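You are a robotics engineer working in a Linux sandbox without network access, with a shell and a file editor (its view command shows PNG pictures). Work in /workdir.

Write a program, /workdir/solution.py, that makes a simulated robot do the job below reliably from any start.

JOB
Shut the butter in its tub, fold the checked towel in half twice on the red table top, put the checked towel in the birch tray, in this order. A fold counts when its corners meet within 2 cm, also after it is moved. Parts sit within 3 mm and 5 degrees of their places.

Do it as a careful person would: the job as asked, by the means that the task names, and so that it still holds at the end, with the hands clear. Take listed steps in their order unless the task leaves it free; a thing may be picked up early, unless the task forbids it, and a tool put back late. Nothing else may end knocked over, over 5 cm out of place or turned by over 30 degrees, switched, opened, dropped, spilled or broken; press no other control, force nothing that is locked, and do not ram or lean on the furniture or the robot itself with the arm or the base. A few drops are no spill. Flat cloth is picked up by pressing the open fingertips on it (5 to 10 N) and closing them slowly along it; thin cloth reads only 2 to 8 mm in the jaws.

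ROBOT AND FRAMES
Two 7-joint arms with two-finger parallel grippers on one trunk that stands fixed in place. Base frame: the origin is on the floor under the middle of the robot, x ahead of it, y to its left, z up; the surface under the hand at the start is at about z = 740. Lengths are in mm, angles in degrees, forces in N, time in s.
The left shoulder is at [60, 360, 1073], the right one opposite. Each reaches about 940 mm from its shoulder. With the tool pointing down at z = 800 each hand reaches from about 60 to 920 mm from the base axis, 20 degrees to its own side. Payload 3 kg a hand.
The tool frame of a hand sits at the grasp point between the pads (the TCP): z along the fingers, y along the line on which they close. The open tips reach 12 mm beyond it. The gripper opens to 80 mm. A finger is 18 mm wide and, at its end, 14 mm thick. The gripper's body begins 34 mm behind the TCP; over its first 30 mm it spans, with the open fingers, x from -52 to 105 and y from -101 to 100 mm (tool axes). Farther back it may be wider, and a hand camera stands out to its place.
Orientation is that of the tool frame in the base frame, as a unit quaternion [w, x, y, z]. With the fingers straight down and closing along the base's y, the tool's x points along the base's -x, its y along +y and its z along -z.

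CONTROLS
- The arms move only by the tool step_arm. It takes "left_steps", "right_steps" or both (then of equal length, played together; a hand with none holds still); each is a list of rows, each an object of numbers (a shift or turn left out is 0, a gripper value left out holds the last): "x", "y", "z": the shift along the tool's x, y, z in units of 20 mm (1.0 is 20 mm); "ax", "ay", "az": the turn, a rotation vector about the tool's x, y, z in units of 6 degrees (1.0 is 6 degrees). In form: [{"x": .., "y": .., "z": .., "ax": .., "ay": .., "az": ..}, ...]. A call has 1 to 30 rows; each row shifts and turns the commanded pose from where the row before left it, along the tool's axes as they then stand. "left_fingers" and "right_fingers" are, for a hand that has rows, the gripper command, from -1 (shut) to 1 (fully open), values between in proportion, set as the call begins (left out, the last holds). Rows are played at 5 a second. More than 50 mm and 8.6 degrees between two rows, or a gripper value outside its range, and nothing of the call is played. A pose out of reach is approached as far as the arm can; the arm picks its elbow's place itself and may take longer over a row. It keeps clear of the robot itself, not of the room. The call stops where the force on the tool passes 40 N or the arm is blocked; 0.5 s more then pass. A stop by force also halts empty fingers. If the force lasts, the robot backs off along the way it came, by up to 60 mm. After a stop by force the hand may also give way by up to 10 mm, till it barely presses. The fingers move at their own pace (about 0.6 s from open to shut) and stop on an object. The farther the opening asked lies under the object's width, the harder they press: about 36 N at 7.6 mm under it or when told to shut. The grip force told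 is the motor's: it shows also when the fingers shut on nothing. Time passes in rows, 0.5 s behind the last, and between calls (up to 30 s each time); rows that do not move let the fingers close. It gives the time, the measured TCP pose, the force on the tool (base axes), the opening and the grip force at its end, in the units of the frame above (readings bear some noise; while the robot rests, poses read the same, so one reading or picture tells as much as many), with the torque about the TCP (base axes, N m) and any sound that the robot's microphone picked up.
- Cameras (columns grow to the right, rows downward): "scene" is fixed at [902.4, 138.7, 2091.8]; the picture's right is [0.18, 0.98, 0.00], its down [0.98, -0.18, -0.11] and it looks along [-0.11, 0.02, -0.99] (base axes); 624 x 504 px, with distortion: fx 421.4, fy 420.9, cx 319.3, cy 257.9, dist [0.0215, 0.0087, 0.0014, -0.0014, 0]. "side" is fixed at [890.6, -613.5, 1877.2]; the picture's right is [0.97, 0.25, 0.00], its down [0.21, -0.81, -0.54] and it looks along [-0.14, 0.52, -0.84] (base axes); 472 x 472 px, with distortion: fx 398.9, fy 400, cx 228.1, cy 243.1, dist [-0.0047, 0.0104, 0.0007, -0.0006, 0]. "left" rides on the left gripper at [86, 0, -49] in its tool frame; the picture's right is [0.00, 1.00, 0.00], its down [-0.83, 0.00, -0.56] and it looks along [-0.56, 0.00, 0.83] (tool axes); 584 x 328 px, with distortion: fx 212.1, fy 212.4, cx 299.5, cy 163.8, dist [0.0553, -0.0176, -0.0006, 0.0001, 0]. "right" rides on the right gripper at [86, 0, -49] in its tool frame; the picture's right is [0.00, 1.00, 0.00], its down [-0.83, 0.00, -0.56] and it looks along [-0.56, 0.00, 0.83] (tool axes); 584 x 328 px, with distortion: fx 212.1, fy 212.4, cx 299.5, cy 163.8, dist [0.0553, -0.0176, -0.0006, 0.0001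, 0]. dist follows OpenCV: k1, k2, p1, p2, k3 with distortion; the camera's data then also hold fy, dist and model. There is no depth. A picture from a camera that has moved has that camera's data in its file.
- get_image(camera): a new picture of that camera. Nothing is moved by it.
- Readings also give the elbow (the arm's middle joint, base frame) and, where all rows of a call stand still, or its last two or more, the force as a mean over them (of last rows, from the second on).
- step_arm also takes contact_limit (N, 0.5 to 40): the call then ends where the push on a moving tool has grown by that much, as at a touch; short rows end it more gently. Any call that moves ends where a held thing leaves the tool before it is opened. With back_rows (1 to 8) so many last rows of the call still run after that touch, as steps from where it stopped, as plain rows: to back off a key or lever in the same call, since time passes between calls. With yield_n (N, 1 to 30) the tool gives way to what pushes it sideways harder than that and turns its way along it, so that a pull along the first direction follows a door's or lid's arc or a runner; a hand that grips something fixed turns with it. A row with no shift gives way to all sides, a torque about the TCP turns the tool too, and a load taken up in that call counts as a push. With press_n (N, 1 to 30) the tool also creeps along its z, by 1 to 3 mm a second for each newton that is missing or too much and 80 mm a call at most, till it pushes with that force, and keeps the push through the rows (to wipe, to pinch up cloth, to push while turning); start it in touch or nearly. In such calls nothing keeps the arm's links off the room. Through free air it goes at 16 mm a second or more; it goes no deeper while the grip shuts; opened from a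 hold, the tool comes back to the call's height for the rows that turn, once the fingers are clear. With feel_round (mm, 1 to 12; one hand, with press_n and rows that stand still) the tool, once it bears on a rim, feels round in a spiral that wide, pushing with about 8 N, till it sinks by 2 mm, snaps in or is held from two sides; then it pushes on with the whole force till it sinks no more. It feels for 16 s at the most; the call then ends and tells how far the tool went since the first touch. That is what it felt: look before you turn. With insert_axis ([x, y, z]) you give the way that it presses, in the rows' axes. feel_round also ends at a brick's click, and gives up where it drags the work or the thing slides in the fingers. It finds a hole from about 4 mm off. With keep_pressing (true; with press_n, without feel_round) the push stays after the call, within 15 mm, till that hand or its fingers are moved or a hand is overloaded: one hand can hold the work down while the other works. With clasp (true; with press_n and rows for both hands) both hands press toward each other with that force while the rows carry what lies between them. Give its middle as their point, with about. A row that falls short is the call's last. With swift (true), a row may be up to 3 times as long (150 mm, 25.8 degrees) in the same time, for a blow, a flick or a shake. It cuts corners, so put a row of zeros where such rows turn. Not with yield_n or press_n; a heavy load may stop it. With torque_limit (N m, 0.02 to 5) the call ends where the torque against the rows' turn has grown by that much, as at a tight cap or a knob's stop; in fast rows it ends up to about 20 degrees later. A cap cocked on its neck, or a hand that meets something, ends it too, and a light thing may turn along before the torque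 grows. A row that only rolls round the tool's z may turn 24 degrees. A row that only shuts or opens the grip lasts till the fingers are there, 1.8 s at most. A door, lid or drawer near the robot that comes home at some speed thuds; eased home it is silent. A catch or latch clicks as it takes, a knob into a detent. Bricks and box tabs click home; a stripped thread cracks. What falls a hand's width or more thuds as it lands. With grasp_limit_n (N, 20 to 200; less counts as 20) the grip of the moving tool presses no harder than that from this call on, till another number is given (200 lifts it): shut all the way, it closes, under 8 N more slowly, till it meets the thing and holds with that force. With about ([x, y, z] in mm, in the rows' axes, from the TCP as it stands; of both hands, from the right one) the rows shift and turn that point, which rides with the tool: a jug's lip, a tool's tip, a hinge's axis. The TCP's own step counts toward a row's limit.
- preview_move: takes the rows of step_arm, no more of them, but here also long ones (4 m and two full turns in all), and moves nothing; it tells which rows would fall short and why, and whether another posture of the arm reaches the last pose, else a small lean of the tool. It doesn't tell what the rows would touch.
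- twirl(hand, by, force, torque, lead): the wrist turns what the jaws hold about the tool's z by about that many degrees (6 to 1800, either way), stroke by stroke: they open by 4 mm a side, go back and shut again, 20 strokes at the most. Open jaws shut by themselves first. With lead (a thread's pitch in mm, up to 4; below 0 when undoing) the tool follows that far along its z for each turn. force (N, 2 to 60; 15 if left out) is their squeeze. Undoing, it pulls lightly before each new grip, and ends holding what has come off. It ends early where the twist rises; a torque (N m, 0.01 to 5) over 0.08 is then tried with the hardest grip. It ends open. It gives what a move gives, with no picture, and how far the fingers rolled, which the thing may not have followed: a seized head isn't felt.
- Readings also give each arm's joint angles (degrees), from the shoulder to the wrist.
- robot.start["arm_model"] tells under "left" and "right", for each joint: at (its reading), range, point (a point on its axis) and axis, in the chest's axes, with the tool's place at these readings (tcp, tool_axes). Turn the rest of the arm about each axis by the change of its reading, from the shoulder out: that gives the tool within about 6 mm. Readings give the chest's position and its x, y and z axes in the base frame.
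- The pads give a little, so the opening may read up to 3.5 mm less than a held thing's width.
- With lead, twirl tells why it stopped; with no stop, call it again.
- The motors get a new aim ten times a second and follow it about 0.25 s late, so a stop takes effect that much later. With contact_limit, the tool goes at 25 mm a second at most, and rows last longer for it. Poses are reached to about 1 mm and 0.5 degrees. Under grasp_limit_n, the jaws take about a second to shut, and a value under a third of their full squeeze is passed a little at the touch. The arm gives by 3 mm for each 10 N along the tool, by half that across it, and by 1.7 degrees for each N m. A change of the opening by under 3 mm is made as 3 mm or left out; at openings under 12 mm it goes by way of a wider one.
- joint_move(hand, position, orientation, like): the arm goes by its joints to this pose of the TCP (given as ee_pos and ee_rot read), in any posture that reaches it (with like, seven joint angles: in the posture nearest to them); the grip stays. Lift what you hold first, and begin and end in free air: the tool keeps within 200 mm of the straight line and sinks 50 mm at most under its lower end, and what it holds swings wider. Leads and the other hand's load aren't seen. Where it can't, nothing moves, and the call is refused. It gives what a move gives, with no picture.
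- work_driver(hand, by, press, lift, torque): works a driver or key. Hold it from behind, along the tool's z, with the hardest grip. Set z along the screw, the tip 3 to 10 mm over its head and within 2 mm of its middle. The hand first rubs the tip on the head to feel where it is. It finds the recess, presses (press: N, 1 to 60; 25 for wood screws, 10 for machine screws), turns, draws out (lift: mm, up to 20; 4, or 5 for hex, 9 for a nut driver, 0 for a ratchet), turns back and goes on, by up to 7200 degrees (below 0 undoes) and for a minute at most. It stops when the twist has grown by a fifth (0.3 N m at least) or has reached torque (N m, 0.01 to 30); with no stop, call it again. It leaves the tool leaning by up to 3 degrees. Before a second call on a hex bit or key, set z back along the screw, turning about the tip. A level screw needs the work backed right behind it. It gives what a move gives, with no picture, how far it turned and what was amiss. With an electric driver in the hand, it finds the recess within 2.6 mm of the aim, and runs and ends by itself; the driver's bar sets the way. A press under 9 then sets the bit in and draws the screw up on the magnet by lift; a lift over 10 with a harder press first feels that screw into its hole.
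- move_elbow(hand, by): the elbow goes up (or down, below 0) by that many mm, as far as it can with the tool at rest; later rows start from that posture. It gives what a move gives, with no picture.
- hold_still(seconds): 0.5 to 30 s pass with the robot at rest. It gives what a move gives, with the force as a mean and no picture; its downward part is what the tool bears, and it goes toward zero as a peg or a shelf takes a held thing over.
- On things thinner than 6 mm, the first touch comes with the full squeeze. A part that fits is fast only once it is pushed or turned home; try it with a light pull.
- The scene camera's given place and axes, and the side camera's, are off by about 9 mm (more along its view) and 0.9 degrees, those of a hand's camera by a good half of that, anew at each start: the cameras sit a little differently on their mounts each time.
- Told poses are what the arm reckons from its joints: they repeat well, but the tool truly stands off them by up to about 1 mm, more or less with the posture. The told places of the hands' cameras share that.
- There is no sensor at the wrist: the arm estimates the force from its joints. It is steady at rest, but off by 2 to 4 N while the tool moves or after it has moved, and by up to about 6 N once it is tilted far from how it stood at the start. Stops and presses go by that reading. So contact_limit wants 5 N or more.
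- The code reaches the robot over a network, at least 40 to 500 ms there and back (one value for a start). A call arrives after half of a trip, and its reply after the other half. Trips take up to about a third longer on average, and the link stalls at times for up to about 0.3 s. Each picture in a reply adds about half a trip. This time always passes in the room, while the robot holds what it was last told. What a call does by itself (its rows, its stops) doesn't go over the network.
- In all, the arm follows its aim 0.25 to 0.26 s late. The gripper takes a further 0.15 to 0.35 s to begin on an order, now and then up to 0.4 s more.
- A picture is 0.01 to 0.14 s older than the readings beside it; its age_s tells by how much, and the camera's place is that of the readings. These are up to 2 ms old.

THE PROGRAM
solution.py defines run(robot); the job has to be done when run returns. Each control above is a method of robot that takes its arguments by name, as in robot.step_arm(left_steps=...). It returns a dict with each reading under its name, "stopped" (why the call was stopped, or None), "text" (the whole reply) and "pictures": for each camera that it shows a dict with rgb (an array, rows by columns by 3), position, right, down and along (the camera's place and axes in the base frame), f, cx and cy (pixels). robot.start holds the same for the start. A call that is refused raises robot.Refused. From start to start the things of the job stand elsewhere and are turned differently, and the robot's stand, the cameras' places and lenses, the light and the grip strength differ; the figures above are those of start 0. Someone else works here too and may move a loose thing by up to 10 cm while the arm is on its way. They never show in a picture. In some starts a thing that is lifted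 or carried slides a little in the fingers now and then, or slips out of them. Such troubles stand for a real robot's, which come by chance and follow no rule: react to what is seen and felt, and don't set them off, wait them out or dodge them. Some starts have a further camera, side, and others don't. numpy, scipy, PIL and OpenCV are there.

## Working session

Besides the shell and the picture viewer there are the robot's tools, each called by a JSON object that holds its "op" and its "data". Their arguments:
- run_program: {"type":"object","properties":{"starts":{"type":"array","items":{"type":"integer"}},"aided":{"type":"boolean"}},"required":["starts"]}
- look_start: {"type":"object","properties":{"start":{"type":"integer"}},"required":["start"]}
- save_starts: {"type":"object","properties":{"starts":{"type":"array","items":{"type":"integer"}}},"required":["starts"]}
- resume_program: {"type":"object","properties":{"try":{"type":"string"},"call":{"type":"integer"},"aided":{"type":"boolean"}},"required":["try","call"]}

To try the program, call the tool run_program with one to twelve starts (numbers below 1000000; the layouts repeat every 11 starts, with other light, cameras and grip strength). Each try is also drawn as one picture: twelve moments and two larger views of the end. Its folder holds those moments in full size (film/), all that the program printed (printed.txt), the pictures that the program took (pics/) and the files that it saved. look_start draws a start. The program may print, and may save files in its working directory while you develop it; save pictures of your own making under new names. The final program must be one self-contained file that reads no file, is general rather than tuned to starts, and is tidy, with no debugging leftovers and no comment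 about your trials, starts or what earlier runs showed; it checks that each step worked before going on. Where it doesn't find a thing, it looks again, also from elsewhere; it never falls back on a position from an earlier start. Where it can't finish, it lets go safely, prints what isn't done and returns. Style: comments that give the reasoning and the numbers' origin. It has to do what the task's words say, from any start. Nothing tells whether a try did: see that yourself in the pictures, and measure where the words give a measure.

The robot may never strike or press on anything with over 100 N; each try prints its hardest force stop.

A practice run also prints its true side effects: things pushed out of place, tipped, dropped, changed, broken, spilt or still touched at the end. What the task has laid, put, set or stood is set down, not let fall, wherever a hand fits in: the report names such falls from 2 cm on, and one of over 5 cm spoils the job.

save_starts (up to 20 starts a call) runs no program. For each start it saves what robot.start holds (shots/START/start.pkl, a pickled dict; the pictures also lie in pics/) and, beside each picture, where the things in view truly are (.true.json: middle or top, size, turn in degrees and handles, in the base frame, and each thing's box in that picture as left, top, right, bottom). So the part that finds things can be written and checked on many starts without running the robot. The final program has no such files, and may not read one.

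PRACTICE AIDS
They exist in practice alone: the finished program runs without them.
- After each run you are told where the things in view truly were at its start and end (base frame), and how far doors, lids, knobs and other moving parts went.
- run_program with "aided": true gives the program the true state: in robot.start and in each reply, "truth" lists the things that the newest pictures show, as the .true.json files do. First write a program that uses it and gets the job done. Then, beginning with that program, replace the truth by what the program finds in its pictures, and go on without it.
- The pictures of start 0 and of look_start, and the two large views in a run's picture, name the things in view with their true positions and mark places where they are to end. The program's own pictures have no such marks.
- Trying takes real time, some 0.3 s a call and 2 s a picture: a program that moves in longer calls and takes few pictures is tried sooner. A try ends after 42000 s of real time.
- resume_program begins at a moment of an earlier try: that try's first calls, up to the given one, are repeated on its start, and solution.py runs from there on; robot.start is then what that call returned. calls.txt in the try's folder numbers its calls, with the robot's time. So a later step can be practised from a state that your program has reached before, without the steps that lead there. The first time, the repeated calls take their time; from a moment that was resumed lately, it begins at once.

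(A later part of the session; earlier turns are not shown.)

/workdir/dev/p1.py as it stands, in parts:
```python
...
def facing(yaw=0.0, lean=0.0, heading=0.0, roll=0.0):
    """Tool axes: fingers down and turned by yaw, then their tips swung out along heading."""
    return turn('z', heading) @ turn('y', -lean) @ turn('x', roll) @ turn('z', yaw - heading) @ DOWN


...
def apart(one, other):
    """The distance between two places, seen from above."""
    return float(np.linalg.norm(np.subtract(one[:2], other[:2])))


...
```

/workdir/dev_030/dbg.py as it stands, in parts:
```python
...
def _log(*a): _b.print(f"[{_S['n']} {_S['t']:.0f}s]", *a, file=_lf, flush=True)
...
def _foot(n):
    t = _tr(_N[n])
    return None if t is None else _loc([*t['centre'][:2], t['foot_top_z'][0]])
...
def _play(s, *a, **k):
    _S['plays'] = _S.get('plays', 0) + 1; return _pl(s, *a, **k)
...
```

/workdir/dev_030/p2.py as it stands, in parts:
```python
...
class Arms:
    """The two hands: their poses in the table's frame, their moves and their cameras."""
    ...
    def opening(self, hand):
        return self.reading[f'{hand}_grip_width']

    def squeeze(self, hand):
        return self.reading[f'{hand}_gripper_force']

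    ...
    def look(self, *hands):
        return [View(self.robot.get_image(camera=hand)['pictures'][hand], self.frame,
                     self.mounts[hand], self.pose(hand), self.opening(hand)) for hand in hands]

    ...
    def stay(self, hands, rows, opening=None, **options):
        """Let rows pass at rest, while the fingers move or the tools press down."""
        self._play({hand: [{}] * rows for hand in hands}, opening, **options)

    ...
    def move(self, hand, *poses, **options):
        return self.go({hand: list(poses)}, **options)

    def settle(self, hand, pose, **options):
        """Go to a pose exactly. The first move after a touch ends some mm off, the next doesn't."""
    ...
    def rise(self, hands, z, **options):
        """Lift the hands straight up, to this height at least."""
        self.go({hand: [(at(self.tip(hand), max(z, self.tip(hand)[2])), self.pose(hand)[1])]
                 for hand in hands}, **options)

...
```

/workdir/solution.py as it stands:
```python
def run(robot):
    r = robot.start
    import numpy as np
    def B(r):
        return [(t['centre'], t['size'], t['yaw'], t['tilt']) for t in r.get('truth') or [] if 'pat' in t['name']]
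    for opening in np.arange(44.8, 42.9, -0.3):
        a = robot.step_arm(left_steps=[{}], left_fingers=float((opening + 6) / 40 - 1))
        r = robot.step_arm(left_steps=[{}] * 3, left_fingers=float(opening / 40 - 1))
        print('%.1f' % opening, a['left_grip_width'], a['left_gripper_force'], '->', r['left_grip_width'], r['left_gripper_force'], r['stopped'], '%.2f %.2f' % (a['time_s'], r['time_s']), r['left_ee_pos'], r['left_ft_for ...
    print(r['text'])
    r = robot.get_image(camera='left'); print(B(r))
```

```bash
cd /workdir; grep -il butter dev/e*.py dev/x*.py dev/g*.py dev/h*.py | tr '\n' ' '; echo; for r in 002 003 004 005 006 007 008 009 010 011 012 013; do for d in runs/${r}_*; do echo "--- $d: $(wc -l < $d/printed.txt)"; done; done | tr '\n' ' '; echo; for d in runs/004_* ; do echo "--- $d"; head -c 1200 $d/printed.txt; done
```

```text
dev/e1.py dev/e13.py dev/e14.py dev/e15.py dev/e16.py dev/e17.py dev/x_askew.py 
--- runs/002_start1: 44 --- runs/003_start10: 25 --- runs/004_start10: 24 --- runs/004_start12: 24 --- runs/004_start4: 24 --- runs/004_start5: 25 --- runs/005_start10: 0 --- runs/005_start15: 0 --- runs/005_start16: 0 --- runs/005_start4: 0 --- runs/005_start5: 0 --- runs/005_start9: 0 --- runs/006_start10: 0 --- runs/006_start4: 0 --- runs/006_start5: 0 --- runs/006_start9: 0 --- runs/007_start9: 0 --- runs/008_start9: 0 --- runs/009_start9: 0 --- runs/010_start10: 0 --- runs/010_start15: 0 --- runs/010_start16: 0 --- runs/010_start4: 0 --- runs/010_start5: 0 --- runs/010_start9: 0 --- runs/011_start10: 0 --- runs/012_start5: 0 --- runs/013_start10: 0 
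--- runs/004_start10
VARIANT 90 40 34 16
t=3.2 dt=9.5 left at [658.7 207.7 850.2] err [-0.3 -0.3  0.2] 0.2 F [0.3, 1.3, -2.0] w 40.0 g 0.0 J [2.2, 30.1, 12.5, 112.2, -10.1, 38.7, -69.1] pics []
t=3.2 dt=9.5 right at [ 665.3 -216.3  849.7] err [ 0.3  0.7 -0.3] 0.2 F [-0.8, 0.1, 0.9] w 40.0 g 0.0 J [1.7, 30.8, 12.1, 111.1, -9.7, 39.2, -70.3] pics []
t=4.5 dt=4.4 left at [659.3 208.3 756.1] err [0.3 0.3 0.1] 0.2 F [1.0, 1.6, 0.3] w 40.0 g 0.1 J [4.0, 41.7, 9.9, 109.2, -13.2, 30.1, -67.1] pics []
t=4.5 dt=4.4 right at [ 665.5 -217.8  756.6] err [ 0.5 -0.8  0.6] 0.2 F [-0.1, -0.1, -0.4] w 40.0 g 0.1 J [3.4, 42.1, 9.6, 108.4, -12.7, 30.5, -68.5] pics []
t=5.9 dt=9.5 grip left 40 -> 40.0 g 0.3 at [659.3, 208.2, 754.0] F [-0.4, 3.6, 6.7] None
t=5.9 dt=9.5 grip right 40 -> 40.0 g 0.1 at [665.6, -217.7, 753.5] F [-0.7, 0.5, 6.1] None
t=12.5 dt=57.1 grip left 0 -> 2.8 g 10.2 at [659.8, 206.8, 754.2] F [3.5, 0.8, 5.8] None
t=12.5 dt=57.1 grip right 0 -> 1.5 g 1.7 at [665.4, -217.4, 753.4] F [-1.8, 0.7, 7.8] None
TOWEL  [[645.0, -233.0, 741.0], [940.0, -214.0, 741.0], [913.0, 239.0, 741.0], [644.0, 222.0, 741.0]] top 756.0 open 0.93 {'centre': [777.0, 3.0, 742.0]}
t=14.2 dt=11.9 left at [657.8 209.2 785.6] err [-1.--- runs/004_start12
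VARIANT 90 26 26 16
t=3.4 dt=9.2 left at [651.1 208.5 850. ] err [0.1 0.5 0. ] 0.3 F [-0.5, 2.3, 0.5] w 25.8 g 0.1 J [2.2, 29.2, 12.4, 113.8, -9.6, 38.1, -69.2] pics []
t=3.4 dt=9.2 right at [ 657.  -217.2  849.7] err [ 0.  -0.2 -0.3] 0.0 F [-1.2, -0.5, 0.1] w 26.0 g 0.1 J [4.2, 29.3, 9.5, 113.2, -7.5, 38.0, -71.6] pics []
t=4.8 dt=6.2 left at [651.7 207.3 756.3] err [ 0.7 -0.7  0.3] 0.0 F [0.3, 3.5, 1.6] w 25.8 g 0.0 J [4.3, 40.9, 9.8, 110.8, -12.8, 29.5, -66.9] pics []
t=4.8 dt=6.2 right at [ 656.3 -216.9  756.8] err [-0.7  0.1  0.8] 0.0 F [-1.5, 0.0, 0.2] w 26.0 g 0.2 J [5.6, 40.8, 7.6, 110.5, -10.1, 29.3, -69.8] pics []
t=6.3 dt=11.7 grip left 26 -> 25.8 g 0.0 at [651.9, 207.8, 754.1] F [0.9, 4.5, 7.1] None
t=6.3 dt=11.7 grip right 26 -> 26.0 g 0.0 at [657.5, -216.5, 754.0] F [-5.0, -0.8, 6.6] None
t=13.0 dt=50.3 grip left 0 -> 0.0 g 19.7 at [651.7, 207.5, 754.1] F [-0.4, 1.0, 7.1] None
t=13.0 dt=50.3 grip right 0 -> 0.0 g 32.6 at [657.5, -216.4, 754.0] F [-2.8, 0.2, 5.6] None
TOWEL  [[636.0, -233.0, 741.0], [930.0, -232.0, 741.0], [933.0, 224.0, 741.0], [631.0, 224.0, 741.0]] top 756.0 open 0.98 {'centre': [780.0, -5.0, 741.0]}
t=14.8 dt=8.8 left at [651.  208.8 786.7] err [ 0--- runs/004_start4
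VARIANT 0 40 14 36
t=2.5 dt=5.7 left at [638.9 188.1 850.8] err [-0.1  0.1  0.8] 0.3 F [-0.2, -0.2, 3.3] w 40.0 g 0.0 J [9.1, 27.9, 7.6, 115.2, -5.9, 37.5, 20.5] pics []
t=2.5 dt=5.7 right at [ 644.2 -196.7  851.1] err [-0.8  0.3  1.1] 0.2 F [-0.5, -0.7, 0.8] w 40.0 g 0.1 J [12.6, 28.0, 3.0, 114.8, -2.3, 37.2, 17.2] pics []
t=3.9 dt=4.5 left at [639.5 187.4 755.8] err [ 0.5 -0.6 -0.2] 0.2 F [-0.3, 0.6, -0.5] w 40.0 g 0.0 J [10.6, 39.8, 5.7, 112.5, -7.7, 28.2, 21.8] pics []
t=3.9 dt=4.5 right at [ 645.  -197.5  755.4] err [ 0.  -0.5 -0.6] 0.2 F [0.4, -0.9, 0.7] w 40.0 g 0.1 J [13.1, 40.0, 2.3, 112.0, -3.1, 28.1, 17.6] pics []
t=5.4 dt=9.2 grip left 40 -> 40.0 g 0.0 at [640.2, 187.2, 753.8] F [-0.7, 1.6, 7.7] None
t=5.4 dt=9.2 grip right 40 -> 40.0 g 0.1 at [645.4, -197.1, 753.6] F [-1.2, -1.4, 7.8] None
t=12.1 dt=67.7 grip left 0 -> 2.8 g 3.0 at [639.9, 186.7, 754.0] F [-1.7, 0.9, 7.0] None
t=12.1 dt=67.7 grip right 0 -> 1.6 g 1.7 at [645.8, -197.0, 753.7] F [0.3, -1.4, 5.7] None
TOWEL  [[632.0, -215.0, 741.0], [932.0, -225.0, 741.0], [922.0, 230.0, 741.0], [626.0, 204.0, 741.0]] top 758.0 open 0.95 {'centre': [775.0, -2.0, 742.0]}
t=14.2 dt=16.6 left at [638.7 188.5 787. ] err [-0.--- runs/004_start5
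VARIANT 90 40 12 16
t=3.0 dt=7.5 left at [636.5 207.6 849.8] err [-0.5 -0.4 -0.2] 0.3 F [0.9, 0.5, 0.4] w 40.0 g 0.1 J [2.6, 27.4, 12.3, 116.9, -9.8, 36.8, -68.5] pics []
t=3.0 dt=7.5 right at [ 643.3 -216.9  850.1] err [0.3 0.1 0.1] 0.2 F [-2.5, 1.6, 0.3] w 40.0 g 0.0 J [-0.1, 28.1, 14.0, 116.0, -10.8, 37.3, -69.2] pics []
t=4.5 dt=4.4 left at [637.6 207.8 755.6] err [ 0.6 -0.2 -0.4] 0.2 F [0.3, 0.4, -0.8] w 40.0 g 0.2 J [4.7, 39.4, 9.5, 114.0, -13.3, 27.8, -65.9] pics []
t=4.5 dt=4.4 right at [ 643.3 -217.4  755.9] err [ 0.3 -0.4 -0.1] 0.3 F [-0.4, 0.8, 0.0] w 40.0 g 0.0 J [2.3, 39.9, 10.8, 113.2, -14.6, 28.4, -66.4] pics []
t=6.0 dt=8.7 grip left 40 -> 39.8 g 0.0 at [638.8, 207.5, 753.7] F [-1.1, 1.6, 6.8] None
t=6.0 dt=8.7 grip right 40 -> 39.8 g 0.1 at [643.5, -217.7, 753.9] F [-1.9, 0.2, 6.9] None
t=8.2 dt=20.5 grip left 0 -> 2.0 g 31.3 at [639.4, 206.3, 754.1] F [1.5, -2.4, 7.1] None
t=8.2 dt=20.5 grip right 0 -> 12.0 g 31.2 at [643.7, -216.4, 754.3] F [-2.5, 1.6, 6.9] None
TOWEL  [[639.0, -232.0, 741.0], [910.0, -224.0, 741.0], [906.0, 233.0, 741.0], [639.0, 206.0, 741.0]] top 758.0 open 0.9 {'centre': [760.0, 1.0, 742.0]}
STOP stopped in row 3 (right hand): the held thing 
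```

```bash
cd /workdir; for f in e13 e14 e15 e16 e17; do echo "##### $f"; grep -n -i -B1 -A6 "grasp_limit\|BUTTER\b.*grip\|variant\|^V" dev/$f.py | cut -c1-170 | head -34; done; for r in 014 015 016 017 018; do echo "== $r"; ls runs/${r}_start0/ runs/${r}_start1 2>/dev/null | tr '\n' ' '; done
```

```text
##### e13
32-    g=Rig(robot); k=int(robot.start['pictures']['scene']['position'][0]*10)%6
33:    V=dict(dz=[10,14,18][k%3],op=[4,8][k//3]); print('VARIANT',V)
34-    pickle.dump(dict(robot.start),open('start.pkl','wb'))
35-    g.go(left=([640,190,1030],down(0,-8)),right=([640,-210,1030],down(0,-8)),hold=1)
36-    g.snap('left','_c');g.snap('right','_c');g.snap('scene')
37-    for yaw,lean,p in ((0,0,(700,160,900)),(-85,-10,(720,150,900)),(-170,0,(700,160,900)),(-60,12,(660,200,930))):
38-        g.go(left=([p[0],p[1],p[2]],down(yaw,lean)),right=([p[0],-p[1],p[2]],down(-yaw,lean)),hold=1)
39-        g.snap('left','_c');g.snap('right','_c')
--
47-    g.go(left=T(b,800));g.go(left=T(b,z),contact_limit=8)
48:    g.grip(['left'],0,n=6,grasp_limit_n=20);st(g,'gripped');w=g.last['left_grip_width']
49-    g.go(left=T(b,860),hold=1);st(g,'lifted');g.snap('left','_hb')
50-    g.go(left=T(t,900),hold=1);g.snap('left','_t');t=loc(g,'butter tub')
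51-    g.go(left=T(t,835),hold=1);g.snap('left','_t');st(g,'over')
52-    g.go(left=T(t,z-6),contact_limit=6);st(g,'down');g.snap('left','_in')
53-    g.grip(['left'],w+V['op'],n=4);st(g,'opened')
54-    g.go(left=T(t,830),step=15);st(g,'out')
--
58-    g.go(left=T(l,795));g.go(left=T(l,763),contact_limit=8)
59:    g.grip(['left'],0,n=6,grasp_limit_n=200);st(g,'lid gripped')
60-    g.go(left=T(l,860),hold=1);st(g,'lifted');g.snap('left','_hl')
61-    t=loc(g,'butter tub')
62-    g.go(left=T(t,930),hold=1);g.snap('left','_tl');t=loc(g,'butter tub')
63-    g.go(left=T(t,835),hold=1);st(g,'over')
64-    g.go(left=T(t,800),contact_limit=6);st(g,'down')
65-    r=g.grip(['left'],0,n=6,press_n=15);st(g,'pressed');print(r['text'])
##### e14
32-    g=Rig(robot); k=int(robot.start['pictures']['scene']['position'][0]*10)%2
33:    V=dict(dz=14,F=[4,7][k]); print('VARIANT',V)
34-    g.go(left=([640,300,1000],down(0,0)),right=([560,-330,1000],down(0,0)))
35-    g.snap('left','_o')
36-    b=loc(g,'fluted butter pat');t=loc(g,'butter tub');l=loc(g,'butter tub lid')
37-    lean=max(0,(np.hypot(t[0]-60,t[1]-360)-790)/3.6); R=down(0,lean); print('lean',lean)
38-    def T(p,z): return tip(P3(p,z),R)
39-    for tr in range(3):
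--
44-        for w in (43,42,41,40,39,38):
45:            g.grip(['left'],w+4,n=1,grasp_limit_n=20)
46-            g.grip(['left'],w,n=1)
47-            if g.last['left_gripper_force']>=V['F']: break
48-        st(g,'gripped');w=g.last['left_grip_width']
49-        r=g.go(left=T(b,838),hold=1);st(g,'lifted');g.snap('left','_hb')
50-        if r['stopped']: continue
51-        r=g.go(left=T(t,838),hold=1);g.snap('left','_t');st(g,'over');t=loc(g,'butter tub')
--
62-        g.go(left=g.pose('left')[0]+[0,0,1.5])
63:        g.grip(['left'],0,n=3,grasp_limit_n=200);st(g,'lid gripped')
64-        r=g.go(left=T(l,832),hold=1);st(g,'lifted');g.snap('left','_hl')
65-        if r['stopped']: continue
66-        t=loc(g,'butter tub')
67-        r=g.go(left=T(t,832),hold=1);g.snap('left','_tl');t=loc(g,'butter tub');st(g,'over')
68-        if r['stopped']: continue
69-        g.go(left=T(t,795),contact_limit=6);st(g,'down')
##### e15
##### e16
##### e17
12-    g=Rig(robot); k=int(robot.start['pictures']['scene']['position'][1]*10)%2
13:    kw=[{},dict(grasp_limit_n=20)][k]
14-    g.go(left=([640,300,1000],down(0,0)),right=([560,-330,1000],down(0,0)),fingers=0)
15-    print('FMAX',g.last['left_gripper_force'],kw)
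16-    g.grip(['left'],62,n=1)
17-    g.snap('left','_o')
18-    def T(p,z): return tip(P3(p,z),R)
19-    for yaw in (0,-90):
== 014
runs/014_start0/: calls.txt film film.png log.txt pics printed.txt snap000_right.pkl snap001_right.pkl snap002_right.pkl snap003_left.pkl snap004_right.pkl snap005_left.pkl snap006_right.pkl solution.py  runs/014_start1: calls.txt film film.png log.txt pics printed.txt snap000_right.pkl snap001_right.pkl snap002_right.pkl snap003_left.pkl snap004_right.pkl snap005_left.pkl snap006_right.pkl solution.py == 015
== 016
== 017
== 018
```

```bash
cd /workdir; sed -n 1,60p dev/e15.py | tail -32 | cut -c1-200; echo ......; tail -22 dev/e16.py | cut -c1-200; echo ......; tail -22 dev/e17.py | cut -c1-200; for r in 015 016 017 018; do echo "== $r"; for s in $(ls -d runs/${r}_* | head -3); do head -c 1100 $s/printed.txt; echo; done; done
```

```text
def P3(p,z): return np.array([p[0],p[1],z])
def loc(g,n):
    return np.array(thing(g.last,n)['centre'])
def run(robot):
    g=Rig(robot); k=int(robot.start['pictures']['scene']['position'][0]*10)%3
    g.go(left=([640,300,1000],down(0,0)),right=([560,-330,1000],down(0,0)),fingers=0)
    print('FMAX',g.last['left_gripper_force'])
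    g.grip(['left'],62,n=2)
    g.snap('left','_o')
    for yaw,w in zip((0,-60,-120,-30,-90,-150),[(39.5,38.5,37.5)[k]]*6):
        R=down(yaw)
        def T(p,z): return tip(P3(p,z),R)
        b=loc(g,'fluted butter pat')
        g.go(left=T(b,820),fingers=62)
        b=loc(g,'fluted butter pat');z=b[2]+18-14
        g.go(left=T(b,z))
        print('TRY',w)
        g.grip(['left'],w,n=1)
        for i in range(1): g.go(left=g.pose('left')[0],hold=2)
        r=g.go(left=T(b,z+25),hold=1); print('Z',loc(g,'fluted butter pat'))
        g.go(left=g.pose('left')[0],hold=5)
        g.go(left=T(b,z+0.5),step=10)
        g.grip(['left'],62,n=1)
        g.go(left=T(b,820))
......
    print('SER',w,move,kw,' '.join(o))
def run(robot):
    g=Rig(robot)
    g.go(left=([640,300,1000],down(0,0)),right=([560,-330,1000],down(0,0)),fingers=45)
    g.snap('left','_o')
    R=down(0)
    def T(p,z): return tip(P3(p,z),R)
    l=loc(g,'butter tub lid')
    g.go(left=T(l,820));l=loc(g,'butter tub lid');g.go(left=T(l,763))
    for mv in (False,True):
        for w in (27.5,26.5,25.5,24.5,22.5):
            series(g,w,move=mv); g.grip(['left'],45,n=1)
    g.go(left=T(l,840),fingers=62)
    for yaw in (0,-60,-120):
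        R=down(yaw)
        b=loc(g,'fluted butter pat')
        g.go(left=T(b,830),fingers=62)
        b=loc(g,'fluted butter pat');z=b[2]+18-14
        g.go(left=T(b,z))
        series(g,38.5,n=6,move=True)
        g.grip(['left'],62,n=1)
        g.go(left=T(b,830))
......
    b=g.call('hold_still',seconds=0.5)
    print('P',round(w,2),round(a['time_s']-t0,1),a['left_grip_width'],a['left_gripper_force'],b['left_grip_width'],b['left_gripper_force'],'!' if a['stopped'] else '')
    return a,b
def run(robot):
    g=Rig(robot); k=int(robot.start['pictures']['scene']['position'][1]*10)%2
    kw=[{},dict(grasp_limit_n=20)][k]
    g.go(left=([640,300,1000],down(0,0)),right=([560,-330,1000],down(0,0)),fingers=0)
    print('FMAX',g.last['left_gripper_force'],kw)
    g.grip(['left'],62,n=1)
    g.snap('left','_o')
    def T(p,z): return tip(P3(p,z),R)
    for yaw in (0,-90):
        R=down(yaw)
        b=loc(g,'fluted butter pat')
        g.go(left=T(b,830),fingers=62)
        b=loc(g,'fluted butter pat');z=b[2]+18-14
        g.go(left=T(b,z)); print('TRY',yaw)
        for w in np.arange(44.2,39,-0.3):
            a,c=probe(g,w,**kw)
            if c['left_gripper_force']>10 or min(a['left_grip_width'],c['left_grip_width'])<w-1 or a['stopped'] or a['left_gripper_force']>10: break
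        g.grip(['left'],62,n=1)
        g.go(left=T(b,830))
== 015



== 016



== 017



== 018
```

```bash
cd /workdir; for r in 015 016 017 018; do echo "== $r"; for s in $(ls -d runs/${r}_* | head -4); do echo "-- $s"; if [ $r = 018 ]; then grep -h "^P \|TRY\|FMAX" $s/log.txt | tr '\n' ';' | cut -c1-900; elif [ $r = 017 ]; then grep -h "SER" $s/log.txt | cut -c1-200 | tail -9; else grep -h "grip \|TRY\|VARIANT\|^Z\|STOP" $s/log.txt | cut -c1-70 | head -12; fi; done; done
```

```text
== 015
-- runs/015_start12
VARIANT {'dz': 10, 'op': 4}
t=28.0 dt=10.3 grip left 0 -> 36.2 g 17.7 at [578.9, 341.0, 785.4] F [
STOP stopped in row 2 (left hand): the force on the tool changed by as
t=39.2 dt=4.6 grip left 40.2 -> 40.1 g 0.1 at [858.1, 334.6, 789.6] F 
t=50.6 dt=6.2 grip left 0 -> 26.4 g 40.8 at [718.2, 302.2, 775.0] F [-
STOP stopped in row 1 (left hand): the force on the tool changed by as
t=59.3 dt=7.4 grip left 0 -> 26.4 g 41.4 at [859.5, 334.6, 827.9] F [-
t=61.9 dt=7.4 grip left 50 -> 50.3 g 0.0 at [859.5, 334.7, 828.3] F [-
-- runs/015_start20
VARIANT {'dz': 14, 'op': 4}
t=28.4 dt=7.6 grip left 0 -> 39.6 g 17.9 at [598.3, 313.8, 781.6] F [0
STOP stopped in row 2 (left hand): the force on the tool changed by as
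t=40.3 dt=8.4 grip left 43.6 -> 43.0 g 0.1 at [830.4, 350.9, 787.1] F 
t=51.1 dt=5.8 grip left 0 -> 26.4 g 38.7 at [709.8, 329.9, 774.6] F [0
STOP stopped in row 1 (left hand): the force on the tool changed by as
t=60.3 dt=5.1 grip left 0 -> 26.4 g 38.7 at [831.0, 351.1, 827.4] F [-
t=62.9 dt=5.6 grip left 50 -> 50.4 g 0.1 at [830.9, 351.1, 827.8] F [0
-- runs/015_start21
VARIANT {'dz': 10, 'op': 4}
t=23.4 dt=5.6 grip left 0 -> 38.1 g 17.9 at [589.4, 353.9, 785.4] F [-
STOP stopped in row 2 (left hand): the force on the tool changed by as
t=33.6 dt=4.3 grip left 42.1 -> 41.6 g 0.0 at [850.9, 370.2, 793.8] F 
t=44.1 dt=5.3 grip left 0 -> 26.6 g 19.9 at [723.5, 371.5, 774.1] F [0
STOP stopped in row 4 (left hand): the held thing left the tool; the c
t=52.4 dt=5.7 grip left 0 -> 0.0 g 15.5 at [852.4, 370.6, 797.4] F [-3
t=54.8 dt=6.8 grip left 50 -> 50.0 g 0.2 at [852.6, 370.3, 798.1] F [-
-- runs/015_start22
VARIANT {'dz': 14, 'op': 8}
t=25.5 dt=7.6 grip left 0 -> 36.4 g 17.8 at [579.2, 287.5, 781.4] F [0
STOP stopped in row 2 (left hand): the force on the tool changed by as
t=36.6 dt=5.1 grip left 44.4 -> 43.1 g 0.1 at [840.1, 355.9, 787.8] F 
t=47.6 dt=8.3 grip left 0 -> 26.3 g 37.5 at [704.2, 378.3, 774.3] F [1
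STOP stopped in row 1 (left hand): the force on the tool changed by as
t=55.7 dt=6.1 grip left 0 -> 26.3 g 37.6 at [840.9, 356.1, 827.2] F [-
t=58.1 dt=5.7 grip left 50 -> 50.4 g 0.0 at [840.7, 356.1, 827.6] F [0
== 016
-- runs/016_start12
VARIANT {'dz': 14, 'F': 4}
t=8.0 dt=4.6 grip left 47 -> 46.9 g 0.0 at [579.0, 341.4, 781.9] F [0.
t=9.3 dt=3.3 grip left 43 -> 43.2 g 0.9 at [579.0, 341.4, 781.9] F [0.
t=10.6 dt=4.6 grip left 46 -> 46.2 g 0.0 at [579.0, 341.4, 781.9] F [0
t=11.9 dt=4.7 grip left 42 -> 41.5 g 6.0 at [579.0, 341.5, 781.9] F [0
STOP stopped in row 2 (left hand): the force on the tool changed by as
t=21.4 dt=5.2 grip left 45.0 -> 43.9 g 0.0 at [860.2, 335.0, 788.2] F 
STOP stopped in row 1 (left hand): the force on the tool changed by as
t=31.9 dt=3.8 grip left 0 -> 0.0 g 32.7 at [718.7, 301.8, 791.0] F [-2
t=39.0 dt=4.3 grip left 0 -> 0.0 g 32.4 at [860.4, 334.5, 798.6] F [-1
t=41.5 dt=5.7 grip left 50 -> 50.5 g 0.1 at [860.5, 334.6, 799.1] F [-
-- runs/016_start21
VARIANT {'dz': 14, 'F': 4}
t=7.1 dt=3.1 grip left 47 -> 46.9 g 0.1 at [589.8, 354.1, 781.6] F [0.
t=8.1 dt=2.5 grip left 43 -> 43.4 g 0.8 at [589.8, 354.2, 781.6] F [0.
t=9.4 dt=3.8 grip left 46 -> 46.5 g 0.1 at [589.8, 354.2, 781.6] F [0.
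t=10.4 dt=2.7 grip left 42 -> 42.7 g 2.9 at [589.8, 354.2, 781.6] F [0
t=11.7 dt=3.8 grip left 45 -> 45.8 g 0.1 at [589.8, 354.2, 781.6] F [0
t=12.6 dt=3.8 grip left 41 -> 42.3 g 3.2 at [589.8, 354.2, 781.6] F [0
t=13.4 dt=2.7 grip left 44 -> 42.3 g 3.4 at [589.8, 354.2, 781.6] F [0
t=14.7 dt=4.6 grip left 40 -> 42.0 g 4.4 at [589.8, 354.2, 781.6] F [0
STOP stopped in row 2 (left hand): the force on the tool changed by as
t=23.3 dt=3.4 grip left 45.5 -> 43.4 g 0.0 at [851.2, 371.1, 787.5] F 
STOP stopped in row 1 (left hand): the force on the tool changed by as
-- runs/016_start22
VARIANT {'dz': 14, 'F': 4}
t=8.8 dt=3.6 grip left 47 -> 46.5 g 0.1 at [578.5, 287.4, 781.4] F [0.
t=10.2 dt=4.0 grip left 43 -> 43.1 g 2.3 at [578.5, 287.4, 781.4] F [0
t=11.5 dt=5.8 grip left 46 -> 46.2 g 0.0 at [578.5, 287.4, 781.4] F [0
t=12.8 dt=4.5 grip left 42 -> 42.0 g 5.1 at [578.5, 287.4, 781.4] F [0
t=20.2 dt=4.6 grip left 45.5 -> 45.9 g 0.1 at [866.7, 348.1, 826.7] F 
STOP stopped in row 1 (left hand): the force on the tool changed by as
t=30.4 dt=4.3 grip left 0 -> 26.3 g 37.9 at [703.8, 377.7, 768.8] F [0
STOP stopped in row 3 (left hand): the held thing left the tool; the c
STOP stopped in row 1 (left hand): the force on the tool changed by as
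t=38.6 dt=3.4 grip left 0 -> 26.3 g 38.1 at [702.2, 383.0, 768.9] F [-
STOP stopped in row 3 (left hand): the held thing left the tool; the c
-- runs/016_start24
VARIANT {'dz': 14, 'F': 7}
t=9.9 dt=2.4 grip left 47 -> 46.9 g 0.0 at [583.0, 321.9, 781.6] F [1.
t=11.2 dt=2.5 grip left 43 -> 43.8 g 1.2 at [583.0, 321.9, 781.6] F [1
t=12.7 dt=4.4 grip left 46 -> 46.5 g 0.1 at [582.9, 321.9, 781.5] F [1
t=14.1 dt=2.8 grip left 42 -> 43.0 g 3.3 at [582.9, 321.9, 781.5] F [0
t=15.7 dt=4.3 grip left 45 -> 45.8 g 0.0 at [582.9, 321.9, 781.5] F [1
t=17.0 dt=2.9 grip left 41 -> 42.7 g 3.7 at [582.9, 321.9, 781.5] F [1
t=18.1 dt=4.6 grip left 44 -> 42.7 g 4.1 at [582.9, 321.9, 781.5] F [1
t=19.6 dt=4.4 grip left 40 -> 42.3 g 5.6 at [582.9, 321.9, 781.5] F [1
t=20.7 dt=3.0 grip left 43 -> 42.3 g 5.3 at [582.9, 321.9, 781.5] F [1
t=22.3 dt=4.4 grip left 39 -> 41.6 g 8.1 at [582.9, 321.9, 781.5] F [1
STOP stopped in row 2 (left hand): the force on the tool changed by as
== 017
-- runs/017_start12
-- runs/017_start21
-- runs/017_start22
-- runs/017_start24
== 018
-- runs/018_start12
FMAX 32.3;TRY 39.5;TRY 39.5;TRY 39.5;TRY 39.5;TRY 39.5;TRY 39.5;
-- runs/018_start22
FMAX 28.4;TRY 38.5;TRY 38.5;TRY 38.5;TRY 38.5;TRY 38.5;TRY 38.5;
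-- runs/018_start25
FMAX 26.1;TRY 38.5;TRY 38.5;TRY 38.5;TRY 38.5;TRY 38.5;TRY 38.5;
-- runs/018_start37
FMAX 14.5;TRY 39.5;TRY 39.5;TRY 39.5;TRY 39.5;TRY 39.5;TRY 39.5;
```

```bash
cd /workdir; for s in $(ls -d runs/018_* | head -6); do echo "-- $s"; grep -h "grip \|TRY\|^Z\|FMAX" $s/log.txt | sed 's/ at .*//; s/t=[0-9.]* dt=[0-9.]* grip left //' | grep -v "^62" | tr '\n' ';' | cut -c1-520; echo; done; for s in runs/019_*; do echo "-- $s"; grep -h SER $s/log.txt | cut -c1-220 | tail -8; done; for s in runs/020_*; do echo "-- $s"; grep -h "^P \|TRY\|FMAX" $s/log.txt | tr '\n' ';' | cut -c1-760; echo; done
```

```text
-- runs/018_start12
FMAX 32.3;TRY 39.5;39.5 -> 40.6 g 9.3;Z [579. 341. 791.];TRY 39.5;39.5 -> 41.3 g 7.0;Z [580. 342. 791.];TRY 39.5;39.5 -> 41.1 g 7.8;Z [579. 342. 790.];TRY 39.5;39.5 -> 41.1 g 7.8;Z [580. 342. 791.];TRY 39.5;39.5 -> 41.0 g 7.9;Z [580. 343. 791.];TRY 39.5;39.5 -> 41.0 g 9.2;Z [582. 344. 791.];

-- runs/018_start22
FMAX 28.4;TRY 38.5;38.5 -> 38.9 g 12.5;Z [575. 288. 766.];TRY 38.5;38.5 -> 39.2 g 3.0;Z [578. 283. 789.];TRY 38.5;38.5 -> 40.3 g 7.3;Z [579. 283. 790.];TRY 38.5;38.5 -> 38.4 g 0.1;Z [580. 282. 765.];TRY 38.5;38.5 -> 40.3 g 7.2;Z [580. 279. 790.];TRY 38.5;38.5 -> 39.5 g 4.2;Z [582. 280. 791.];

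-- runs/018_start25
FMAX 26.1;TRY 38.5;38.5 -> 40.8 g 11.9;Z [591. 305. 792.];TRY 38.5;38.5 -> 40.6 g 11.2;Z [593. 303. 790.];TRY 38.5;38.5 -> 40.8 g 9.7;Z [592. 302. 792.];TRY 38.5;38.5 -> 40.6 g 10.9;Z [590. 301. 792.];TRY 38.5;38.5 -> 40.6 g 11.6;Z [591. 303. 792.];TRY 38.5;38.5 -> 40.6 g 11.7;Z [592. 303. 791.];

-- runs/018_start37
FMAX 14.5;TRY 39.5;39.5 -> 41.2 g 6.3;Z [579. 374. 791.];TRY 39.5;39.5 -> 41.2 g 7.6;Z [580. 373. 791.];TRY 39.5;39.5 -> 41.5 g 7.3;Z [581. 374. 792.];TRY 39.5;39.5 -> 41.5 g 6.7;Z [580. 373. 791.];TRY 39.5;39.5 -> 41.2 g 6.7;Z [581. 374. 792.];TRY 39.5;39.5 -> 41.2 g 7.6;Z [582. 372. 791.];

-- runs/018_start40
FMAX 22.2;TRY 39.5;39.5 -> 41.8 g 7.6;Z [572. 273. 790.];TRY 39.5;39.5 -> 41.4 g 7.6;Z [572. 273. 791.];TRY 39.5;39.5 -> 41.8 g 6.4;Z [566. 265. 766.];TRY 39.5;39.5 -> 41.4 g 6.7;Z [567. 265. 791.];TRY 39.5;39.5 -> 41.8 g 6.5;Z [569. 264. 790.];TRY 39.5;39.5 -> 41.8 g 7.1;Z [571. 264. 790.];

-- runs/018_start41
FMAX 22.3;TRY 39.5;39.5 -> 41.2 g 8.8;Z [588. 307. 791.];TRY 39.5;39.5 -> 41.2 g 9.4;Z [590. 307. 792.];TRY 39.5;39.5 -> 41.2 g 9.4;Z [590. 307. 790.];TRY 39.5;39.5 -> 41.3 g 9.1;Z [590. 306. 792.];TRY 39.5;39.5 -> 41.2 g 8.3;Z [591. 305. 792.];TRY 39.5;39.5 -> 41.2 g 9.1;Z [590. 305. 792.];

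-- runs/019_start21
SER 27.5 True {} 1.3:28.0/0.3 2.4:28.0/0.3 3.5:28.0/0.2 4.5:28.0/0.8
SER 26.5 True {} 5.6:27.6/1.1 6.7:27.6/1.0 7.7:27.6/1.7 8.8:27.6/1.5
SER 25.5 True {} 5.6:27.3/2.7 6.8:27.3/3.2 7.9:27.3/3.8 8.9:27.3/3.8
SER 24.5 True {} 1.0:26.9/5.6 2.1:26.9/5.9 3.1:26.9/5.7 4.2:26.9/5.9
SER 22.5 True {} 1.7:26.6/19.6 2.8:26.6/19.0 3.9:26.6/18.8 5.0:26.6/19.3
SER 38.5 True {} 1.2:41.3/7.5 2.2:41.3/7.0 3.3:41.3/7.6 4.4:41.3/6.7 5.4:41.3/7.0 6.5:41.3/6.5
SER 38.5 True {} 1.2:41.6/6.6 2.3:41.6/7.2 3.3:41.6/6.8 4.4:41.6/6.7 5.5:41.6/6.6 6.6:41.6/6.9
SER 38.5 True {} 1.2:41.6/6.5 2.2:41.6/6.8 3.3:41.6/7.3 4.4:41.6/7.0 5.4:41.6/7.2 6.5:41.6/6.7
-- runs/019_start22
SER 27.5 True {} 5.6:27.7/0.8 6.7:27.7/0.4 7.7:27.7/0.9 8.8:27.7/0.5
SER 26.5 True {} 1.9:26.3/36.5! 2.9:26.3/36.0 4.0:26.3/36.1 5.0:26.3/36.2
SER 25.5 True {} 1.4:26.9/17.1 2.4:26.9/17.3 3.5:26.9/17.7 4.6:26.9/17.9
SER 24.5 True {} 1.4:26.9/17.2 2.4:26.9/17.6 3.5:26.9/17.4 4.5:26.9/17.3
SER 22.5 True {} 1.2:26.6/25.4 2.2:26.6/25.5 3.3:26.6/25.6 4.3:26.6/25.6
SER 38.5 True {} 1.7:39.8/10.9 2.7:39.8/10.8 3.8:39.8/10.1 4.9:39.8/10.2 5.9:39.8/10.7 7.0:39.8/10.4
SER 38.5 True {} 2.0:40.3/8.4 3.0:40.0/7.7 4.1:40.0/8.4 5.1:40.0/8.4 6.2:40.0/7.7 7.2:40.0/8.1
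SER 38.5 True {} 1.3:40.3/8.6 2.4:40.3/8.5 3.4:40.3/9.0 4.5:40.3/8.7 5.5:40.3/7.9 6.6:40.3/8.6
-- runs/019_start47
SER 27.5 True {} 5.6:27.8/0.8 6.7:27.8/0.9 7.8:27.8/1.1 8.9:27.8/0.9
SER 26.5 True {} 1.0:26.5/38.7 2.1:26.5/38.0 3.2:26.5/38.7 4.3:26.5/38.4
SER 25.5 True {} 1.4:26.7/18.6 2.4:26.7/17.9 3.5:26.7/18.0 4.6:26.7/18.0
SER 24.5 True {} 1.2:26.7/17.8 2.3:26.7/18.8 3.4:26.7/18.0 4.5:26.7/18.7
SER 22.5 True {} 1.4:26.5/33.5 2.6:26.5/33.3 3.7:26.5/33.5 4.8:26.5/33.6
SER 38.5 True {} 2.1:38.1/0.1! 3.2:38.3/0.9 4.3:38.3/0.3 5.4:38.3/0.7 6.5:38.3/0.5 7.5:38.3/0.6
SER 38.5 True {} 1.2:39.2/11.2 2.3:38.1/0.1 3.3:38.1/0.1 4.5:38.1/0.1 5.5:38.1/0.1 6.6:38.1/0.1
SER 38.5 True {} 1.1:39.2/4.3 2.2:39.2/5.0 3.3:39.2/3.7 4.4:39.2/4.2 5.5:39.2/4.2 6.6:39.2/4.3
-- runs/020_start12
FMAX 32.3 {'grasp_limit_n': 20};TRY 0;P 44.2 1.8 43.7 0.0 43.7 0.6 ;P 43.9 1.9 43.0 1.5 43.2 1.0 ;P 43.6 1.8 44.0 0.3 44.0 0.6 ;P 43.3 1.3 45.1 0.1 45.1 0.1 ;P 43.0 1.8 42.8 1.7 42.8 2.1 ;P 42.7 1.8 42.5 2.4 42.5 3.0 ;P 42.4 1.0 42.7 2.2 42.7 2.2 ;P 42.1 1.6 41.8 3.7 41.8 4.5 ;P 41.8 1.7 41.8 4.2 41.8 3.8 !;TRY -90;P 44.2 1.6 45.9 0.3 45.9 0.1 ;P 43.9 1.0 43.9 0.4 43.9 0.4 ;P 43.6 1.9 43.2 1.7 43.2 1.4 ;P 43.3 1.0 43.5 6.3 42.7 2.9 ;P 43.0 1.2 44.7 0.1 44.7 0.1 ;P 42.7 1.1 44.7 0.1 42.3 3.1 ;P 42.4 2.0 42.2 3.1 42.2 2.9 ;P 42.1 1.5 42.2 4.3 42.0 3.5 ;P 41.8 2.1 42.0 3.6 42.0 4.0 !;

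-- runs/020_start21
FMAX 15.6 {'grasp_limit_n': 20};TRY 0;P 44.2 0.9 44.1 0.8 44.1 0.2 ;P 43.9 1.0 44.1 0.4 44.1 0.9 ;P 43.6 1.0 43.8 1.3 43.8 1.1 ;P 43.3 1.0 42.7 3.3 42.3 3.2 ;TRY -90;P 44.2 1.0 44.4 0.0 44.4 0.1 ;P 43.9 1.0 43.8 1.1 43.8 0.8 ;P 43.6 5.5 43.8 0.2 43.8 0.4 ;P 43.3 1.0 43.4 1.0 43.4 1.0 ;P 43.0 2.1 43.4 0.5 43.0 1.0 ;P 42.7 1.0 41.6 16.4 40.2 13.7 ;

-- runs/020_start22
FMAX 28.4 {'grasp_limit_n': 20};TRY 0;P 44.2 1.1 45.4 0.0 45.4 0.0 ;P 43.9 1.2 45.4 0.1 45.4 0.0 ;P 43.6 0.9 44.5 0.1 44.5 0.1 ;P 43.3 1.2 44.5 0.0 44.5 0.2 ;P 43.0 0.9 44.5 0.1 44.5 0.0 ;P 42.7 1.0 42.8 1.8 43.1 2.1 ;P 42.4 1.2 42.6 2.8 42.6 2.6 ;P 42.1 1.1 42.6 3.4 42.6 3.2 ;P 41.8 1.0 42.3 3.2 42.3 3.1 ;P 41.5 1.2 36.1 17.0 42.0 0.1 !;TRY -90;P 44.2 1.1 44.2 0.2 44.2 0.2 ;P 43.9 1.1 45.1 0.1 45.1 0.0 ;P 43.6 1.0 43.4 0.8 43.4 0.8 ;P 43.3 1.1 44.5 0.0 44.5 0.1 ;P 43.0 1.2 44.5 0.1 44.5 0.0 ;P 42.7 0.9 42.8 1.8 42.8 2.0 ;P 42.4 0.9 42.0 3.3 42.0 4.1 ;P 42.1 1.3 41.7 3.8 42.0 3.9 !;

-- runs/020_start25
FMAX 26.1 {'grasp_limit_n': 20};TRY 0;P 44.2 1.6 44.6 0.2 44.6 0.1 ;P 43.9 1.5 43.9 0.4 43.9 0.9 ;P 43.6 1.7 42.5 4.1 42.5 3.6 ;TRY -90;P 44.2 5.9 44.4 0.0 44.4 0.2 ;P 43.9 1.3 43.7 0.8 43.7 1.3 ;P 43.6 1.4 42.5 4.2 42.5 3.4 ;

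-- runs/020_start35
FMAX 28.9 {};TRY 0;P 44.2 1.1 43.9 1.0 43.9 0.6 ;P 43.9 1.2 43.9 0.6 43.9 0.9 ;P 43.6 1.5 42.5 4.7 42.5 4.0 ;TRY -90;P 44.2 1.1 44.3 0.3 44.3 0.7 ;P 43.9 2.2 44.6 0.1 44.6 0.0 ;P 43.6 1.5 42.1 4.4 42.5 4.3 ;

-- runs/020_start37
FMAX 14.5 {};TRY 0;P 44.2 1.0 44.4 0.0 44.4 0.0 ;P 43.9 1.2 43.8 1.1 43.8 0.7 ;P 43.6 1.3 42.6 3.0 42.6 3.4 ;TRY -90;P 44.2 1.3 44.7 0.1 44.7 0.1 ;P 43.9 1.3 43.8 0.3 43.8 0.6 ;P 43.6 1.1 42.6 2.8 42.6 3.6 ;

-- runs/020_start43
FMAX 33.8 {};TRY 0;P 44.2 1.4 44.3 0.0 44.3 0.3 ;P 43.9 1.4 44.3 0.1 44.3 0.2 ;P 43.6 1.4 43.5 0.9 43.5 0.7 ;P 43.3 2.2 42.9 0.0 42.9 0.2 ;P 43.0 1.2 42.9 0.2 42.9 0.0 ;P 42.7 1.5 42.9 0.0 42.9 0.0 ;P 42.4 1.4 42.9 0.1 42.9 0.1 ;P 42.1 1.5 41.9 0.1 41.9 0.1 ;P 41.8 1.4 42.1 0.2 42.1 0.7 ;P 41.5 1.7 40.2 4.3 40.2 4.3 ;TRY -90;P 44.2 1.4 44.0 0.1 44.0 0.0 ;P 43.9 2.1 44.0 0.0 44.0 0.0 ;P 43.6 2.3 44.0 0.0 44.0 0.1 ;P 43.3 1.2 43.2 1.5 43.2 0.9 ;P 43.0 1.3 41.9 5.3 41.9 5.2 ;

-- runs/020_start47
FMAX 31.2 {};TRY 0;P 44.2 1.2 44.8 0.1 44.8 0.0 ;P 43.9 1.0 44.0 0.9 44.0 0.9 ;P 43.6 1.0 42.4 4.2 42.4 3.7 ;TRY -90;P 44.2 5.6 44.3 0.0 44.3 0.5 ;P 43.9 1.0 42.4 3.7 42.4 3.7 ;
```

```bash
cd /workdir; cat > dev/x_b2.py <<'E'

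# ---- experiment: ways of closing on the butter
def print(*a): _log('PRINT', *a)
def _run(robot):
    arms = Arms(robot); h = 'left'
    arms.move(h, (np.array([620., 320, 200]), DOWN), opening=0); arms.stay([h], 2, 0)
    _log('FMAX', arms.squeeze(h))
    arms.stay([h], 1, 63)
    n = 0
    for yaw in (0, -90, -45, -135):
        arms.look(h); b = _foot('butter'); ax = facing(yaw)
        arms.move(h, (b + UP * 70, ax), opening=63)
        arms.look(h); b = _foot('butter')
        arms.settle(h, (b + UP * 23, ax), opening=63)
        arms.look(h); _log('YAW', yaw, _foot('butter') - arms.tip(h))
        if apart(_foot('butter'), arms.tip(h)) > 5:
            arms.rise([h], 90); continue
        for k in range(20):
            w = (42.5, 41.5, 40.5, 39.5)[n % 4]; moving = (n // 4) % 2; n += 1
            arms.stay([h], 1, 52)
            t0 = arms.reading['time_s']
            rows = [dict(z=0.01), dict(z=-0.01), dict(z=0.01), dict(z=-0.01)] if moving else [{}] * 3
            stop = arms._play({h: rows}, w); a = arms.opening(h), arms.squeeze(h), arms.reading['time_s'] - t0
            r = robot.hold_still(seconds=1); o, f = r['left_grip_width'], r['left_gripper_force']
            due = np.interp(o, [38, 40, 41, 42, 43, 44], [20, 12, 7.5, 4, 1.6, 0.3])
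            bad = f < 0.45 * due - 0.3 or a[1] > 14 or o < 39.6
            _log('C', w, moving, '%.1f %.1f %.1f' % a, o, f, 'STOP' if stop else '-', 'BAD' if bad else '')
            if bad: break
        arms.stay([h], 2, 63); arms.rise([h], 90)
E
cat dev/p[1-4].py dev/dbg.py dev/x_b2.py > solution.py; python3 -c "import solution"; rm -f log.txt
```

```text
(no output)
```

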